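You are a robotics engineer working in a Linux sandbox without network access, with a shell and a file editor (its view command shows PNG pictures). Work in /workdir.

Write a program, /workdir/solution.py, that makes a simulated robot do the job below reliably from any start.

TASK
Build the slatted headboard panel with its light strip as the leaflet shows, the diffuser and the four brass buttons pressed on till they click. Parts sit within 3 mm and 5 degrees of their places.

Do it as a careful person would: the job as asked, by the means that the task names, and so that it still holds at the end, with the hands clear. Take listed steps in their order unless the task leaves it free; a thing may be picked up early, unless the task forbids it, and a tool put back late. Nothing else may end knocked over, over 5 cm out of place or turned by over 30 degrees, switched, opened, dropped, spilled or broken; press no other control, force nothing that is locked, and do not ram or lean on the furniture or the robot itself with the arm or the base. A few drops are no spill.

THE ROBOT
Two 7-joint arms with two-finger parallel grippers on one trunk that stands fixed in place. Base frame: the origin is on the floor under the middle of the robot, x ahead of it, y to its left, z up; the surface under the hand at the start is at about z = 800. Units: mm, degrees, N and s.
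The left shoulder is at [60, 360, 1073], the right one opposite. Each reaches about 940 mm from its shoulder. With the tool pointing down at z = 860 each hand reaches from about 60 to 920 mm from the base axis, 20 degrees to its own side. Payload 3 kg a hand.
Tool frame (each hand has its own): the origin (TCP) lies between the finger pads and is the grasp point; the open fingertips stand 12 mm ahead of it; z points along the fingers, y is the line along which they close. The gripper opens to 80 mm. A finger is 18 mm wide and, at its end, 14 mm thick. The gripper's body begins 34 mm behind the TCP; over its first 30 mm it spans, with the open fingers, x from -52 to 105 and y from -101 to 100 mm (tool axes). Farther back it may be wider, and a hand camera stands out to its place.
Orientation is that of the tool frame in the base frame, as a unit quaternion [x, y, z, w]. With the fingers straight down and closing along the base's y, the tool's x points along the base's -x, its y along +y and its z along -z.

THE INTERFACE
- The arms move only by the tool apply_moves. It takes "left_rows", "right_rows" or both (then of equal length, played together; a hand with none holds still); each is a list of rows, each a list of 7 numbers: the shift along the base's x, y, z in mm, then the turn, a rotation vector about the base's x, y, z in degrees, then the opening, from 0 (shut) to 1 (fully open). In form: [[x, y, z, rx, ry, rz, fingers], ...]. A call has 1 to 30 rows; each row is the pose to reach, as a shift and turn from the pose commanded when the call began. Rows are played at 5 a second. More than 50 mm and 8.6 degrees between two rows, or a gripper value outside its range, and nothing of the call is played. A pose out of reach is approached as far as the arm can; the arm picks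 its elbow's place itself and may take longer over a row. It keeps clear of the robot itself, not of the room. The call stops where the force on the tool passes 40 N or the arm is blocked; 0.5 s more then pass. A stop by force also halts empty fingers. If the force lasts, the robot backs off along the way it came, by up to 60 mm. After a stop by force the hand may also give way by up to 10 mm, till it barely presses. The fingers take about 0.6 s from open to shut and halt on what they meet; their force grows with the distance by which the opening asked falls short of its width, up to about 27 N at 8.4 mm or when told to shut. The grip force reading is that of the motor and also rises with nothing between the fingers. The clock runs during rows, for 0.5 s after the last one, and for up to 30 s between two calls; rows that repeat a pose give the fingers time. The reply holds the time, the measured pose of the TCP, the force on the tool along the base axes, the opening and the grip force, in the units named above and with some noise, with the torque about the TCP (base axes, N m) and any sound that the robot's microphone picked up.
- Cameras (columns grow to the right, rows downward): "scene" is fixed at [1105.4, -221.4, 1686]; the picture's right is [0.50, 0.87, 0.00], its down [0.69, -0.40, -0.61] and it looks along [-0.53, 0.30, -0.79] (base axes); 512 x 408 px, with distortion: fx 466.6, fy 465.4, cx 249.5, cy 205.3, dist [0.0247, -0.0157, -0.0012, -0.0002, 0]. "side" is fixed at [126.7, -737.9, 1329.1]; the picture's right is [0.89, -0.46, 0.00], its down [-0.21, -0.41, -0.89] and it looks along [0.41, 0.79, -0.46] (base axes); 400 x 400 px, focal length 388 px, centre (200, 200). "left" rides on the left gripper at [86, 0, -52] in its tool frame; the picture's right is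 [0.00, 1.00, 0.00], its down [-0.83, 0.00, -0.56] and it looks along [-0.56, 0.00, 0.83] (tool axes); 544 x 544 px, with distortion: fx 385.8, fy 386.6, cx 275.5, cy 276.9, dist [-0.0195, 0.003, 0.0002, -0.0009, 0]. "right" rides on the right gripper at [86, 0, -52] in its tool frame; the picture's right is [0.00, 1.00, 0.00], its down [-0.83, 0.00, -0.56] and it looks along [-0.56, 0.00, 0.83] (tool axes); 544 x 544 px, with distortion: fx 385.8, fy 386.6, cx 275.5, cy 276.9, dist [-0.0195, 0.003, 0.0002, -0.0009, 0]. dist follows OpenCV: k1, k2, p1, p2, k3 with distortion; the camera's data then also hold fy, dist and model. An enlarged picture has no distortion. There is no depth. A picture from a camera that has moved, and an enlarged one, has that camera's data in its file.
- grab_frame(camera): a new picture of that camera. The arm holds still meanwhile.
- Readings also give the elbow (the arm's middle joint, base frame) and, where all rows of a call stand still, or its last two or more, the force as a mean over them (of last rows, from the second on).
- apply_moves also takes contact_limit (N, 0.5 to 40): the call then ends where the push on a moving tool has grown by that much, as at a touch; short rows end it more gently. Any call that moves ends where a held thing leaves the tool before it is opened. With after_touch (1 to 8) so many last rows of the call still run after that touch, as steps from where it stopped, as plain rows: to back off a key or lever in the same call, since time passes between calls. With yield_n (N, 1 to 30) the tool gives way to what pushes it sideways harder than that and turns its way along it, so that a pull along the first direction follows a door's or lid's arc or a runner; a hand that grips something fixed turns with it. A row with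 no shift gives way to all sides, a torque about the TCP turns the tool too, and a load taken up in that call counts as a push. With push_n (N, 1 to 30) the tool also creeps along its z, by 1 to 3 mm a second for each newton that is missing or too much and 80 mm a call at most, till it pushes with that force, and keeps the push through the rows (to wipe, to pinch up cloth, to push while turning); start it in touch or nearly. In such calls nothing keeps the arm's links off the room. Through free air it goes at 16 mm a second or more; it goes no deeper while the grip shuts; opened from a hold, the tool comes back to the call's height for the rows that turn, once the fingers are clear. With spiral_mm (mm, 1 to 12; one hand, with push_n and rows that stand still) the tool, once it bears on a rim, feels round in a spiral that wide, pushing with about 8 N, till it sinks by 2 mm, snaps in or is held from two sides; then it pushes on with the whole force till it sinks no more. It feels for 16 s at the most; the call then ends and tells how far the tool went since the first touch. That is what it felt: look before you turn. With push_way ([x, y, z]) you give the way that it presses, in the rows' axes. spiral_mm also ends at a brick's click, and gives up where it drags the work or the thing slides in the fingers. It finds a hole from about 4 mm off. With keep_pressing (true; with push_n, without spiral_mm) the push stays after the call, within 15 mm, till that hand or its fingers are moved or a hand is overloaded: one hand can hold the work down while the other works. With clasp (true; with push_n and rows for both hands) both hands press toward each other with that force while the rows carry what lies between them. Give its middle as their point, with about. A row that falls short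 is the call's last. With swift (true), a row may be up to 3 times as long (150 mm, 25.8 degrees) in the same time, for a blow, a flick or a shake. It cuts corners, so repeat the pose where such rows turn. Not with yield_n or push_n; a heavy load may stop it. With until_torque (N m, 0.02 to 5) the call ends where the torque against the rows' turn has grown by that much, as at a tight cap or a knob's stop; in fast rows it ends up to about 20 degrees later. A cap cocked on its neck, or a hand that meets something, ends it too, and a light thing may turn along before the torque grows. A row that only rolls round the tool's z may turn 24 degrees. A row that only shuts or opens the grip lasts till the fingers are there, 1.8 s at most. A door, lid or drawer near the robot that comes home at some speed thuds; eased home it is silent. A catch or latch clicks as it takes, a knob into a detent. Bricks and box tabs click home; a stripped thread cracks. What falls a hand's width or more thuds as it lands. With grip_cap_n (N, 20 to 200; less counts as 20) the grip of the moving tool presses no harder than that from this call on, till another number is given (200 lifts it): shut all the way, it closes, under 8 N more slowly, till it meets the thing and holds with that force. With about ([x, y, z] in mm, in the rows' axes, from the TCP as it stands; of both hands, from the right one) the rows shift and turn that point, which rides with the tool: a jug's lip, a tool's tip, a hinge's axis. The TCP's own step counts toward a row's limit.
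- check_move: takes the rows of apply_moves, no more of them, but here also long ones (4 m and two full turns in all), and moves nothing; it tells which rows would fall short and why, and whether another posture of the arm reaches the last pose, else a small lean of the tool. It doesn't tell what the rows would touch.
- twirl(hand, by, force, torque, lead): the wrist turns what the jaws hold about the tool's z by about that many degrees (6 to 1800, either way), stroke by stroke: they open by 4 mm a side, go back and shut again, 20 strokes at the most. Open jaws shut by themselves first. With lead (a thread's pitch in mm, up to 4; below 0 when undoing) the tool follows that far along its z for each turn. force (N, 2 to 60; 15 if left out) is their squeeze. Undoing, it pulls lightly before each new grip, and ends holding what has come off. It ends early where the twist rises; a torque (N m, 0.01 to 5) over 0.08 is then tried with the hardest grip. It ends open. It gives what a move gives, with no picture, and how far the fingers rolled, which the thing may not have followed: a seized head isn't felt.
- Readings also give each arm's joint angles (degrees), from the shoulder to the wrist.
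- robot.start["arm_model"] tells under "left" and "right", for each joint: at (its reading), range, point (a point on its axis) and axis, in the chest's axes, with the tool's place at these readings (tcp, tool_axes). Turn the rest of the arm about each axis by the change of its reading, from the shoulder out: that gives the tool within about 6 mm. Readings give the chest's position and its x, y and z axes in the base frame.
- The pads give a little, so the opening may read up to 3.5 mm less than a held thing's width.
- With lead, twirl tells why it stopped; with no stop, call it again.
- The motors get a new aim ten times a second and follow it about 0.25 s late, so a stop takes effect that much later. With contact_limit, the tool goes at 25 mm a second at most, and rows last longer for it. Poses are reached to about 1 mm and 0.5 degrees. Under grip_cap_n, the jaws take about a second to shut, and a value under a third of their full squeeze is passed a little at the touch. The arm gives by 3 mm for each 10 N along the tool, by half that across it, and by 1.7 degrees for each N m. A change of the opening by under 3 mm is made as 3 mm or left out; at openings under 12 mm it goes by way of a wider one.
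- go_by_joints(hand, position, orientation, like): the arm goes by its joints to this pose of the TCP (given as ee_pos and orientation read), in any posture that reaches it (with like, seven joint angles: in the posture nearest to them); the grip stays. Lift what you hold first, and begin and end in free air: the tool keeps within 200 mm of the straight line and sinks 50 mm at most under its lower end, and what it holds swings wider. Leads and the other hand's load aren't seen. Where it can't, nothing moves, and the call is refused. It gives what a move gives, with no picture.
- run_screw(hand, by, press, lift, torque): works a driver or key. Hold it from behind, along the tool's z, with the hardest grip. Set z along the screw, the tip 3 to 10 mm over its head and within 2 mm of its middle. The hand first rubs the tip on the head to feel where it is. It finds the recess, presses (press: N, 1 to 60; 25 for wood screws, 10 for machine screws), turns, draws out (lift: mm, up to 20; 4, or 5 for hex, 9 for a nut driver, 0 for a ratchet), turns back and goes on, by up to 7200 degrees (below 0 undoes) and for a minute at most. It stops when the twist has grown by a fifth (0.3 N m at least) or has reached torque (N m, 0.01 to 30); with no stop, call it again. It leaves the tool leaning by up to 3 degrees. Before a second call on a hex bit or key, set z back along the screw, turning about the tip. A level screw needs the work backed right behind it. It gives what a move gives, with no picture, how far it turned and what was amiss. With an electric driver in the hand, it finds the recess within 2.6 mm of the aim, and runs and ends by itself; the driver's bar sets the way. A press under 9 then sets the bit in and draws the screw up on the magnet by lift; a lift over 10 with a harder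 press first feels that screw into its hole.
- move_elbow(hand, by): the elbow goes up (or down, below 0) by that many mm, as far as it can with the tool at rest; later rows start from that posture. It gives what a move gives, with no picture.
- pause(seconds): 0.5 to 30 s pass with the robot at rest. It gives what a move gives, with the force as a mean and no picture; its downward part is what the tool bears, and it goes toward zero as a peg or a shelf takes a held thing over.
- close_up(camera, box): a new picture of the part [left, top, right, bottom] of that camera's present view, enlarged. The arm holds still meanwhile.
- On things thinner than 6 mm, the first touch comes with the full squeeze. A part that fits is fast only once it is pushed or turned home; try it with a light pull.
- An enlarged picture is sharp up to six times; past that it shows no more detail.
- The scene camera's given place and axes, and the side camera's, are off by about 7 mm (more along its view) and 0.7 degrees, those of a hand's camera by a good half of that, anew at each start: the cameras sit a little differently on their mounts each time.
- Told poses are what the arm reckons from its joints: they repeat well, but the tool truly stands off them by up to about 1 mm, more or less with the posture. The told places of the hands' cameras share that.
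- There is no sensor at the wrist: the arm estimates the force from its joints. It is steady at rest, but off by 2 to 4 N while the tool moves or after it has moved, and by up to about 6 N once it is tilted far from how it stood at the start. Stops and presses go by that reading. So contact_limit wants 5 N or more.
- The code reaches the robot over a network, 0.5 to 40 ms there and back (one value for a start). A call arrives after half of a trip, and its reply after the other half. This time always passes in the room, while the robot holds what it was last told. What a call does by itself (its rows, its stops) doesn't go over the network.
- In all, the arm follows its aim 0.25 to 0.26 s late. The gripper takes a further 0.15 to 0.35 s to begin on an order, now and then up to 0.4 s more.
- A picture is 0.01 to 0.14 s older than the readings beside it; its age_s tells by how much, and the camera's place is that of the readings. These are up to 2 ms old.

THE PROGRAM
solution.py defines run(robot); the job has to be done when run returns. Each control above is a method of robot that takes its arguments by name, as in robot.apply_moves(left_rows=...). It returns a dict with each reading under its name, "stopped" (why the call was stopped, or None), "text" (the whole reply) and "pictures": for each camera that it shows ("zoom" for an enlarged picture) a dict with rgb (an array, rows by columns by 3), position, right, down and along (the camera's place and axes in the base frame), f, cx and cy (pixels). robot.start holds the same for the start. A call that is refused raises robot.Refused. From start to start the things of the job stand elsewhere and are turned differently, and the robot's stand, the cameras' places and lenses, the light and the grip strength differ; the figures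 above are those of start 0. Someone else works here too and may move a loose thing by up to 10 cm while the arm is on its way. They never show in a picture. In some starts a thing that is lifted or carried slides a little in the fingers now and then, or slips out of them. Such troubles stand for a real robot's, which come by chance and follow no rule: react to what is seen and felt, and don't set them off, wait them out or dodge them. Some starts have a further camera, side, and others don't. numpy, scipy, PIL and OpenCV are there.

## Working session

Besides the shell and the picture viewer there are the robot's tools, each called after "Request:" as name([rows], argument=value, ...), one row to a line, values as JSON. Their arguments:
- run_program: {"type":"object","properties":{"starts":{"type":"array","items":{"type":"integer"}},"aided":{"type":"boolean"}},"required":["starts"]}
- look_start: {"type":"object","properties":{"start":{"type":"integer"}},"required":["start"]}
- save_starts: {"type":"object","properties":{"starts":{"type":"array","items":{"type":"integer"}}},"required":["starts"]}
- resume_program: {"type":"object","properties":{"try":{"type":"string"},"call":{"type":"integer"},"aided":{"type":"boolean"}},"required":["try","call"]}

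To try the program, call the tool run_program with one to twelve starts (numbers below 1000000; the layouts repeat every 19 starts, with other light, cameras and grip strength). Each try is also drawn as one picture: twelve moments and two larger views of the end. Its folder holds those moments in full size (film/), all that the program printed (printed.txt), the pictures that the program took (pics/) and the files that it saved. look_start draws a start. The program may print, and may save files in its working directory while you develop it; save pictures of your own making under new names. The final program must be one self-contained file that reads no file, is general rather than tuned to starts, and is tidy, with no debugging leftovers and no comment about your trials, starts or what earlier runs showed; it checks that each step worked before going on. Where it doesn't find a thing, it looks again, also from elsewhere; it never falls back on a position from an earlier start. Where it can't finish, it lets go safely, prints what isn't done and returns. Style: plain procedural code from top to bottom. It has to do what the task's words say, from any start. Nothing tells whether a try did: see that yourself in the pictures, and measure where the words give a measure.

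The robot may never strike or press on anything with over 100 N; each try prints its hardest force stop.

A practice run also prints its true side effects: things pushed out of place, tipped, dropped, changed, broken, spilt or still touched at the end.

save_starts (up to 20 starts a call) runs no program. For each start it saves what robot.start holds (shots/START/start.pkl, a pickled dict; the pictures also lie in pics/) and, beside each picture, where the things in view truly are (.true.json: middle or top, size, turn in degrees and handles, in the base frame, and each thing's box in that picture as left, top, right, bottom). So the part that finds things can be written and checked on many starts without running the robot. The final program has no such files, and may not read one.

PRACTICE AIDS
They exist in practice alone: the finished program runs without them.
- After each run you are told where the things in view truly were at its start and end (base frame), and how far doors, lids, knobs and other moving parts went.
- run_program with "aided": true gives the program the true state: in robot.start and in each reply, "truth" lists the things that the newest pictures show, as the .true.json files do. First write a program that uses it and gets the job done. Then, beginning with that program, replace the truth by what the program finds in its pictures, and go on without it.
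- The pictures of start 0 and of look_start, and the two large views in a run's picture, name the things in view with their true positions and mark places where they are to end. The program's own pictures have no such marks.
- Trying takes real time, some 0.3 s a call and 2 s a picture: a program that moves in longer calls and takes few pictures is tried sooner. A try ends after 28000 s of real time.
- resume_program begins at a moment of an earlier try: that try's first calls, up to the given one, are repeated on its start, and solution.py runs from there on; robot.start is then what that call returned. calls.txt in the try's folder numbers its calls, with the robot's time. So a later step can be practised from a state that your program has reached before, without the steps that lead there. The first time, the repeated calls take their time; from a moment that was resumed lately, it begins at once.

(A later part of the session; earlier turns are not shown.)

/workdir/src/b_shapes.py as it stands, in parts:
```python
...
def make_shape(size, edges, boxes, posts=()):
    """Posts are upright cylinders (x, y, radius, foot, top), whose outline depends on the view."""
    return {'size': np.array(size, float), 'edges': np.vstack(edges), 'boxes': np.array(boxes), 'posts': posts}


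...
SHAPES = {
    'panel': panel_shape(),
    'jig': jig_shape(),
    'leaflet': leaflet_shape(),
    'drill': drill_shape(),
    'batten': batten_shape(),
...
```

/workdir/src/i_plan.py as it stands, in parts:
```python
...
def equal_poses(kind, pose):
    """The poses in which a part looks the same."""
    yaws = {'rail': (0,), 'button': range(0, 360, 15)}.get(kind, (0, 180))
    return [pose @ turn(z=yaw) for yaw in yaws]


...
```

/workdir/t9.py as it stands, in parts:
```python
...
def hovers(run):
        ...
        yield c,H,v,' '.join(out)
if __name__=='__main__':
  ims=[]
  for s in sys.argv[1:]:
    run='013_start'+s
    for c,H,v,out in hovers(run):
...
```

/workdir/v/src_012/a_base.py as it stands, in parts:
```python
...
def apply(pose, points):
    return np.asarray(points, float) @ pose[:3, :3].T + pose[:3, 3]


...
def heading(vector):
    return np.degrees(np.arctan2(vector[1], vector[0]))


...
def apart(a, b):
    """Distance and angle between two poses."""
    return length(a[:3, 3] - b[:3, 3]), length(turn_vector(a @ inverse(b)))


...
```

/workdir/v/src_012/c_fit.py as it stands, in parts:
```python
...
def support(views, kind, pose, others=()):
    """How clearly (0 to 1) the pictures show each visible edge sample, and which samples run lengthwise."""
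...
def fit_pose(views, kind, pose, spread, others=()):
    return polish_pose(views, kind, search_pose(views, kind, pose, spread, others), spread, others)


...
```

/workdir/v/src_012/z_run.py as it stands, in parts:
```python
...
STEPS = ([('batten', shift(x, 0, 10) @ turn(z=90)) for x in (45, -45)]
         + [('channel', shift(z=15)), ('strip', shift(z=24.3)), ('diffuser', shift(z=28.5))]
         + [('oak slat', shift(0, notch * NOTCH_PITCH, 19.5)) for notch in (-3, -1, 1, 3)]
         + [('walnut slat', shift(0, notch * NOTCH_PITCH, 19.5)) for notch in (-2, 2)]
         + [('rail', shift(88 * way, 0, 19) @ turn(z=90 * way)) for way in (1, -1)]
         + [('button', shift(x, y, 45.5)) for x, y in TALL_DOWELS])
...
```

```bash
cd /workdir && cat > t10.py <<'EOF'
from t9 import *
def nominal(p): return min([e for k,se in STEPS if k==p['kind'] for e in equal_poses(k,se)],key=lambda e:apart(e,p['pose'])[0]+apart(e,p['pose'])[1]*(p['kind']!='button')+1000*(p['kind']=='button')*apart(e,np.eye(4))[1])
def assembly(placed):
    edges, boxes = [SHAPES['panel']['edges']], [SHAPES['panel']['boxes']]
    for part in placed:
        shape, pose = SHAPES[part['kind']], nominal(part)
        edges.append(np.hstack([apply(pose, shape['edges'][:, :3]), shape['edges'][:, 3:] @ pose[:3, :3].T]))
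        boxes.append(np.sort(apply(pose, shape['boxes']), 1))
    SHAPES['assembly']=make_shape((210,300,40), edges, np.vstack(boxes), SHAPES['panel']['posts'])
if __name__=='__main__':
  for s in sys.argv[1:]:
    run='013_start'+s
    for c,H,v,out in hovers(run):
        part=H['part']; kind=part['kind']
        if H['pose'] is None or 'seat' not in out: continue
        held={'kind':kind,'pose':H['pose']}
        assembly([p for p in H['parts'] if p['placed']])
        t=time.time(); res=[]
        for sp in ((1.5,1.5,0.2,0.1,0.1,0.2),(1.5,1.5,0.8,0.2,0.2,0.2)):
            pose=fit_pose([v],'assembly',np.eye(4),sp,[held]); sup=support([v],'assembly',pose,[held])[0]
            pt=H['pose'][:3,3]*[1,1,0]+[0,0,20]
            res.append('%s y%.2f n%d q%.2f'%((apply(pose,pt)-pt).round(1),heading(pose[:,0]),len(sup),sup.sum()/(len(sup)+1)))
        print(s,c,v['hand'][0],kind[:6],' | '.join(res),'=>',out.replace('  ',' '),'%.1fs'%(time.time()-t))
EOF
OMP_NUM_THREADS=1 python t10.py 45 23 41 20 19 37 | cut -c1-200
```

```text
45 54 r batten [ 0.1 -0.1  0. ] y0.03 n48 q0.87 | [ 0.1 -0.1  0.1] y0.03 n48 q0.87 => lowe[ 0.03 -0.05 1.13] seat[-0.25 0.34 0.98] 0.0s
45 74 r batten [0.1 0.8 0.5] y-0.12 n280 q0.77 | [-0.   0.6  0.5] y-0.11 n280 q0.77 => lowe[0.16 0.04 0.94] seat[0.13 0.2 0.24] 0.1s
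45 95 l channe [0.  0.9 0.9] y0.04 n644 q0.78 | [0.  0.9 1. ] y0.04 n644 q0.78 => lowe[0.51 0.36 0.63] seat[ 0.29 -0.13 -0.24] 0.2s
45 115 l strip [0.4 0.4 1. ] y0.55 n776 q0.83 | [0.4 0.4 1. ] y0.56 n774 q0.83 => lowe[-0.07 0.14 0.55] seat[-0. 0.44 0.34] 0.3s
45 137 l diffus [-0.1  0.3  0.6] y0.08 n724 q0.74 | [-0.1  0.3  0.6] y0.09 n724 q0.74 => lowe[ 0.5 -0.33 1.3 ] seat[ 0.6 -0.43 0.16] 0.3s
45 165 l oak sl [0.8 0.  0.8] y0.38 n397 q0.73 | [ 0.7 -0.1  0.8] y0.41 n397 q0.73 => lowe[ 0.19 0.28 -0.06] seat[-0.1 -0.7 -1.96] seat[-0.25 -0.43 0.75] 0.3s
45 193 l oak sl [0.4 0.8 0.3] y0.12 n686 q0.73 | [0.4 0.8 0.3] y0.13 n686 q0.73 => lowe[ 0.07 -0.09 -0.37] seat[-0.18 0.84 -0.53] 0.3s
45 215 l oak sl [0.4 1.7 0.4] y-0.20 n699 q0.72 | [0.4 1.7 0.4] y-0.20 n699 q0.72 => lowe[ 0.49 0.08 -0.16] seat[ 0.05 -0.44 -0.11] 0.4s
45 255 r oak sl [ 0.5 -1.1  0.5] y-0.08 n419 q0.75 | [ 0.5 -1.1  0.4] y-0.04 n418 q0.76 => lowe[0.77 0.04 9.95] felt[ 1.25 -1.67 0.83] seat[ 0.62 -1.29 -0.25] 0.4s
45 277 l walnut [-0.1 -1.1 -0.5] y0.18 n577 q0.72 | [-0.1 -1.  -0.6] y0.17 n577 q0.73 => lowe[ 0.65 -0.46 -0.47] seat[ 0.12 -0.47 -0.61] 0.4s
45 299 l walnut [ 0.2 -0.2  0. ] y-0.11 n632 q0.76 | [ 0.2 -0.2 -0. ] y-0.03 n629 q0.73 => lowe[ 0.63 0.4 -0.13] seat[ 0.19 -0.52 -1.42] 0.5s
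45 320 r rail [-0.3  0.   0.2] y-0.01 n335 q0.82 | [-0.3  0.   0.2] y0.00 n334 q0.82 => lowe[ 0.36 -0.53 -1.41] seat[-0.05 -0.12 0.63] 0.5s
45 342 r rail [ 0.5 -0.6 -0.5] y0.02 n397 q0.78 | [ 0.5 -0.6 -0.8] y0.02 n394 q0.78 => lowe[ 0.38 -0.53 -1.69] seat[ 1.04 -0.21 -0.84] 0.6s
45 364 r button [ 0.5 -0.  -1.1] y-0.15 n417 q0.79 | [ 0.6  0.  -1.2] y-0.03 n418 q0.79 => lowe[ 0.15 -0.92 1.26] seat[ 0.36 -0.94 1.44] 0.6s
45 384 r button [ 0.6 -0.8 -0.1] y-0.10 n308 q0.69 | [ 0.6 -0.8 -0.2] y-0.11 n308 q0.69 => lowe[ 0.2 -0.1 0.72] seat[ 0.92 -0.5 1.16] 0.6s
45 405 r button [-0.1 -1.   0.6] y-0.05 n479 q0.77 | [-0.  -1.2  0.8] y-0.15 n477 q0.76 => lowe[-0.03 -0.05 12.47] felt[-0.72 -3.55 2.97] seat[ 0.97 -1.12 2.47] seat[ 0.95 -0.94 1.4 ] 0.6s
45 434 r button [ 0.9 -0.7  0.3] y0.39 n307 q0.82 | [ 0.9 -0.7  0.6] y0.38 n306 q0.81 => lowe[0.54 0.53 1.82] seat[ 0.97 -0.6 1.27] 0.7s
23 54 r batten [-0.1 -0.2  0.1] y0.02 n43 q0.92 | [-0.3 -0.1  0.3] y-0.00 n43 q0.92 => lowe[ 0.09 0.11 11.83] felt[-0.83 -1.26 1. ] seat[-0.95 -0.64 0.81] 0.0s
23 77 r batten [-0.6  0.3  0.1] y-0.32 n181 q0.79 | [-0.7  0.3  0. ] y-0.35 n180 q0.79 => lowe[-0.37 -0.05 1.06] seat[-0.36 0.04 0.91] 0.1s
23 100 l channe [-1.  -0.4  1. ] y-0.28 n595 q0.74 | [-1.1 -0.4  1. ] y-0.30 n595 q0.74 => lowe[ 0.25 -0.17 0.46] seat[ 0.34 -0.19 0.1 ] 0.2s
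23 122 l strip [-0.1  0.1  0.9] y-0.10 n721 q0.82 | [-0.2  0.   0.9] y-0.10 n722 q0.82 => lowe[-0.13 -0.06 0.51] seat[-0.23 -0.3 0.72] 0.3s
23 144 l diffus [-0.1 -0.3  1.1] y-0.13 n656 q0.72 | [-0.2 -0.3  1.2] y-0.14 n656 q0.72 => lowe[0.33 0.21 1.33] seat[0.2 0.11 0.01] 0.2s
23 169 l oak sl [-0.1 -0.2  1.1] y-0.09 n400 q0.71 | [-0.1 -0.3  1. ] y-0.11 n400 q0.70 => lowe[ 0.38 -0.2 0.74] seat[ 0.61 -0.08 0.02] 0.3s
23 191 l oak sl [ 0.2 -0.6  1. ] y0.06 n653 q0.70 | [ 0.2 -0.5  1.2] y0.01 n653 q0.70 => lowe[ 0.24 0.03 -0.28] seat[ 0.74 -0. -0.03] 0.3s
23 213 l oak sl [0.4 0.2 1.1] y-0.17 n653 q0.73 | [0.3 0.2 1.1] y-0.14 n654 q0.72 => lowe[ 0.35 -0.61 0.76] seat[ 0.45 -0.54 0.16] 0.3s
23 235 l oak sl [0.4 0.  0.3] y-0.02 n417 q0.71 | [0.4 0.  0. ] y-0.12 n417 q0.71 => lowe[ 0.29 -0.39 0.15] seat[ 0.71 -0.24 -0.38] 0.3s
23 256 l walnut [ 0.4 -0.4  0.5] y-0.15 n572 q0.72 | [ 0.4 -0.4  0.4] y-0.14 n577 q0.72 => lowe[ 0.45 -0.46 -0.17] seat[-0.18 -0.6 -0.47] 0.4s
23 276 l walnut [ 0.3 -0.4  0.8] y-0.30 n591 q0.74 | [ 0.3 -0.4  0.7] y-0.30 n591 q0.75 => lowe[ 0.24 -0.04 -0.19] seat[ 0.77 0.1 -0.34] 0.5s
23 299 l rail [0.1 0.3 0.4] y-0.19 n368 q0.77 | [0.1 0.3 0.4] y-0.22 n368 q0.77 => lowe[-0.14 -0.01 -1.78] seat[ 0.19 -0.06 1.03] 0.5s
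23 322 r rail [ 0.6 -0.1 -0.8] y-0.15 n229 q0.83 | [-2.  -0.  -1.1] y-0.13 n225 q0.83 => lowe[ 0.46 0.54 -1.51] seat[0.25 0.79 0.64] 0.5s
23 343 r button [-0.8  0.9 -0.3] y-0.62 n407 q0.68 | [-0.7  1.4 -0.8] y-0.55 n407 q0.68 => lowe[0.13 0.31 7.56] felt[ 0.03 3.71 -0.64] seat[-0.36 -0.05 1.38] 0.6s
23 368 r button [ 0.6 -0.9  0.4] y-0.36 n203 q0.71 | [ 0.6 -0.8  0.3] y-0.36 n204 q0.70 => lowe[-0.04 0.56 1.38] seat[-0.15 -0.36 1.08] 0.6s
23 392 r button [-0.6 -0.   0.4] y-0.22 n437 q0.72 | [-0.6 -0.   0.6] y-0.25 n438 q0.74 => lowe[0.01 0.03 7.08] felt[-0.49 -0.02 1.27] seat[-0.62 -0.46 1.46] 0.6s
23 416 r button [-0.6 -1.  -0.3] y-0.29 n182 q0.77 | [-0.8 -0.8 -1.2] y-0.28 n182 q0.77 => lowe[ 0.7 -0.77 4.57] seat[-0.21 -0.45 1.87] 0.6s
41 55 l batten [0.3 0.6 0.2] y-0.09 n44 q0.86 | [0.2 0.6 0.3] y-0.07 n44 q0.86 => lowe[0.05 0.1 1.13] seat[-1.17 -0.5 0.2 ] 0.0s
41 76 l batten [-1.1 -1.4  0.5] y-0.04 n311 q0.74 | [-1.4 -1.   0.4] y-0.05 n310 q0.74 => lowe[-0.47 0.3 1. ] seat[-0.22 -0.37 0.35] 0.1s
41 97 l channe [-0.6  0.2  0.6] y-0.16 n610 q0.61 | [-0.7  0.3  0.7] y-0.19 n608 q0.63 => lowe[-0.05 -0.4 0.23] seat[-0.53 -0.09 0.07] 0.2s
41 122 r strip [-0.2 -0.1  1. ] y-0.09 n743 q0.84 | [-0.2 -0.1  1.1] y-0.10 n742 q0.84 => lowe[0.03 0.66 0.44] seat[-0.21 -0.03 0.37] 0.2s
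41 145 l diffus [-0.8 -0.4  0.9] y-0.06 n661 q0.65 | [-0.8 -0.3  0.9] y-0.06 n661 q0.65 => lowe[ 0.16 -0.32 0.84] seat[ 0.35 -0.69 0.32] 0.2s
41 170 l oak sl [ 0.1 -0.5  0.7] y-0.14 n452 q0.62 | [ 0.  -0.5  0.7] y-0.09 n453 q0.62 => lowe[ 0.91 -0.28 -0.13] seat[ 0.51 -0.37 0.12] 0.2s
41 190 l oak sl [-0.1 -0.4  0.5] y0.15 n644 q0.65 | [-0.1 -0.4  0.5] y0.15 n643 q0.65 => lowe[-0.2 -0.46 -0.89] seat[ 0.34 -0.41 -0.37] 0.3s
41 210 l oak sl [-0.1  0.2  0.1] y-0.12 n685 q0.65 | [-0.1  0.2  0. ] y-0.11 n685 q0.65 => lowe[ 0.43 -0.36 -0.18] seat[-0.07 -1.17 -0.72] 0.4s
41 230 l oak sl [-0.7 -1.2  0.6] y0.06 n378 q0.67 | [-0.7 -1.3  0.6] y0.06 n378 q0.67 => lowe[-0.02 0.06 8.82] felt[ 0.57 -0.95 -1.23] seat[-0.2 -1.29 -0.81] 0.4s
41 251 l walnut [ 0.4 -1.4  0. ] y-0.22 n615 q0.66 | [ 0.4 -1.3 -0. ] y-0.22 n615 q0.66 => lowe[ 0.09 -0.77 -0.04] seat[ 0.06 -1.08 -0.09] 0.4s
41 272 r walnut [ 0.8 -0.5  0.7] y-0.02 n499 q0.74 | [ 0.8 -0.5  0.7] y-0.02 n499 q0.74 => lowe[ 0.26 -0.28 0.94] seat[-0.2 -0.4 -0.54] 0.5s
41 299 r rail [-0.3 -0.9 -0.2] y0.08 n229 q0.82 | [-0.3 -0.9 -0.2] y0.14 n221 q0.82 => lowe[-0.03 -0.72 -1.74] seat[-0.75 -1.52 0.35] 0.5s
20 54 r batten [-0.3 -0.3 -0.1] y0.03 n42 q0.84 | [-0.3 -0.3 -0.1] y0.05 n42 q0.83 => lowe[-0.13 -0.12 0.5 ] seat[0.39 0.33 0.26] 0.0s
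20 74 r batten [0.5 0.3 0.4] y-0.02 n239 q0.80 | [0.4 0.1 0.4] y-0.01 n238 q0.79 => lowe[ 0.42 -0.18 1.15] seat[-0.03 0.55 0.85] 0.1s
20 96 l channe [0.2 1.1 0.9] y0.08 n603 q0.62 | [0.2 1.1 0.9] y0.08 n604 q0.62 => lowe[ 0.61 0.46 -0.17] seat[ 0.14 -0.16 -0.49] 0.2s
20 130 l strip [-0.1  0.4  0.9] y0.09 n740 q0.63 | [-0.1  0.5  0.9] y0.09 n740 q0.63 => lowe[-0.19 -0.05 0.61] seat[ 0.09 -0.16 -0.09] 0.2s
20 150 l diffus [0.1 0.3 0.9] y0.13 n670 q0.60 | [0.  0.3 1. ] y0.13 n670 q0.60 => lowe[ 0.4 -0.06 0.69] seat[ 0.16 0.3 -0.07] 0.2s
20 190 l oak sl [0.5 0.3 0.4] y0.09 n420 q0.57 | [0.5 0.2 0.3] y0.08 n421 q0.57 => lowe[ 0.07 0.51 -0.72] seat[ 0.34 0.7 -0.4 ] 0.2s
20 214 l oak sl [0.5 0.6 0.2] y0.01 n650 q0.58 | [0.5 0.5 0.1] y-0.01 n651 q0.58 => lowe[0.31 0.01 8.2 ] felt[ 0.34 -0.32 -0.98] seat[ 0.31 1.33 -0.18] 0.3s
20 259 l oak sl [-1.3  1.9  0.7] y0.02 n709 q0.50 | [-1.3  1.9  0.7] y0.02 n708 q0.51 => lowe[ 0.21 0.52 12.8 ] felt[-0.11 0.38 1.19] seat[-0.75 -0.66 -1.03] 0.3s
20 280 l oak sl [-0.9 -0.3  0.5] y0.11 n393 q0.63 | [-0.9 -0.3  0.5] y0.06 n393 q0.63 => lowe[-0.73 0.04 -0.89] seat[-0.43 -0.41 -0.62] 0.3s
20 302 l walnut [-0.1 -0.2  0.3] y-0.18 n605 q0.58 | [-0.1 -0.1  0.1] y-0.16 n604 q0.58 => lowe[-0.06 -0.24 -0.83] seat[-0.43 -0.19 -0.78] 0.4s
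20 325 r walnut [ 0.1 -1.  -0. ] y-0.13 n565 q0.76 | [ 0.1 -1.  -0. ] y-0.13 n565 q0.76 => lowe[ 0.3 -0.22 7.75] felt[-0.28 -0.68 -0.9 ] seat[-0.29 -0.31 -1.06] 0.5s
20 348 r rail [-0.8 -1.1 -0.7] y0.03 n357 q0.80 | [-0.8 -1.  -1. ] y0.00 n359 q0.81 => lowe[ 0.35 -0.12 -1.56] seat[-1.27 0.24 0.62] 0.5s
20 370 r rail [-0.1 -0.  -0.9] y-0.18 n315 q0.72 | [-0.  0. -1.] y-0.17 n315 q0.72 => lowe[-0.42 -0.95 -1.59] seat[-0.13 0.43 0.35] 0.6s
20 410 r button [-0.3  0.7 -1. ] y-0.33 n359 q0.81 | [-0.3  0.6 -1. ] y-0.26 n360 q0.81 => lowe[-0.4 0.05 7.93] felt[-0.21 -0.76 1.81] seat[-0.25 -0.38 1.32] 0.5s
20 449 r button [ 0.1 -0.6  0.3] y-0.03 n288 q0.73 | [-0.  -0.6  0.6] y-0.01 n266 q0.72 => lowe[-0.22 0.45 1.96] seat[-0.12 -0.38 1.05] 0.5s
19 56 r batten [-0.2  0.  -0. ] y-0.00 n44 q0.95 | [-0.1  0.  -0.1] y0.01 n44 q0.95 => lowe[-0.03 -0.34 0.73] seat[-0.26 -0.24 0.94] 0.0s
19 78 r batten [0.2 0.2 0.4] y-0.07 n278 q0.82 | [0.1 0.1 0.4] y-0.08 n278 q0.82 => lowe[0.35 0.87 0.87] seat[-0.09 0.91 0.98] 0.1s
19 99 l channe [-0.1  0.7  0.6] y-0.26 n618 q0.75 | [-0.1  0.7  0.7] y-0.27 n618 q0.75 => lowe[ 0.62 -0.07 -0.16] seat[ 0.4 -0.15 -0.75] 0.2s
19 119 l strip [0.4 0.1 0.7] y0.37 n781 q0.86 | [0.4 0.1 0.7] y0.38 n781 q0.86 => lowe[-0.27 -0.39 0.34] seat[-0.31 -0.84 1.1 ] 0.2s
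19 141 l diffus [ 0.5 -0.1  0.7] y0.45 n723 q0.76 | [ 0.5 -0.1  0.7] y0.45 n723 q0.76 => lowe[ 0.75 -0.35 4.91] felt[0.26 3.9 0.65] seat[ 0.33 2.82 -0.45] 0.2s
37 54 r batten [ 0.1 -0.2  0.1] y0.04 n59 q0.92 | [-0.  -0.2  0.3] y-0.00 n60 q0.92 => lowe[0.35 0.08 0.77] seat[0.4 0.01 0.79] 0.0s
37 75 r batten [0.5 0.3 0.9] y-0.01 n296 q0.78 | [ 0.2 -0.1  0.8] y-0.02 n295 q0.80 => lowe[0.17 0.36 1.18] seat[0.1 0.42 0.59] 0.1s
37 133 r channe [-0.1  0.7  1. ] y-0.14 n652 q0.74 | [-0.1  0.7  1. ] y-0.14 n651 q0.74 => lowe[-0.36 0.58 -0.08] seat[-0.51 0.42 -0.39] 0.2s
37 155 r strip [-0.8  0.7  0.8] y0.01 n857 q0.73 | [-0.8  0.8  0.8] y0.01 n858 q0.73 => lowe[-0.26 0.91 0.19] seat[ 0.19 1.09 -0.55] 0.2s
37 177 l diffus [-0.8  0.9  0.9] y-0.01 n659 q0.64 | [-0.9  0.9  1. ] y-0.00 n658 q0.64 => lowe[ 0.2 -0.37 0.72] seat[ 0.45 -0.48 -0.3 ] 0.2s
37 201 l oak sl [0.4 1.2 0.5] y0.02 n433 q0.64 | [0.4 1.2 0.6] y0.02 n433 q0.64 => lowe[ 0.6 -0.65 9.08] felt[-1.42 2.61 -1.17] seat[-1.58 1.91 -0.74] seat[-1.61 1.81 -0.58] 0.2s
37 248 l oak sl [-1.  2.  1.] y-0.03 n429 q0.64 | [-0.9  1.9  1.1] y-0.05 n429 q0.64 => lowe[0.63 0.03 9.44] felt[-1.22 2.71 -0.59] seat[-1.67 2.03 -0.39] 0.2s
```

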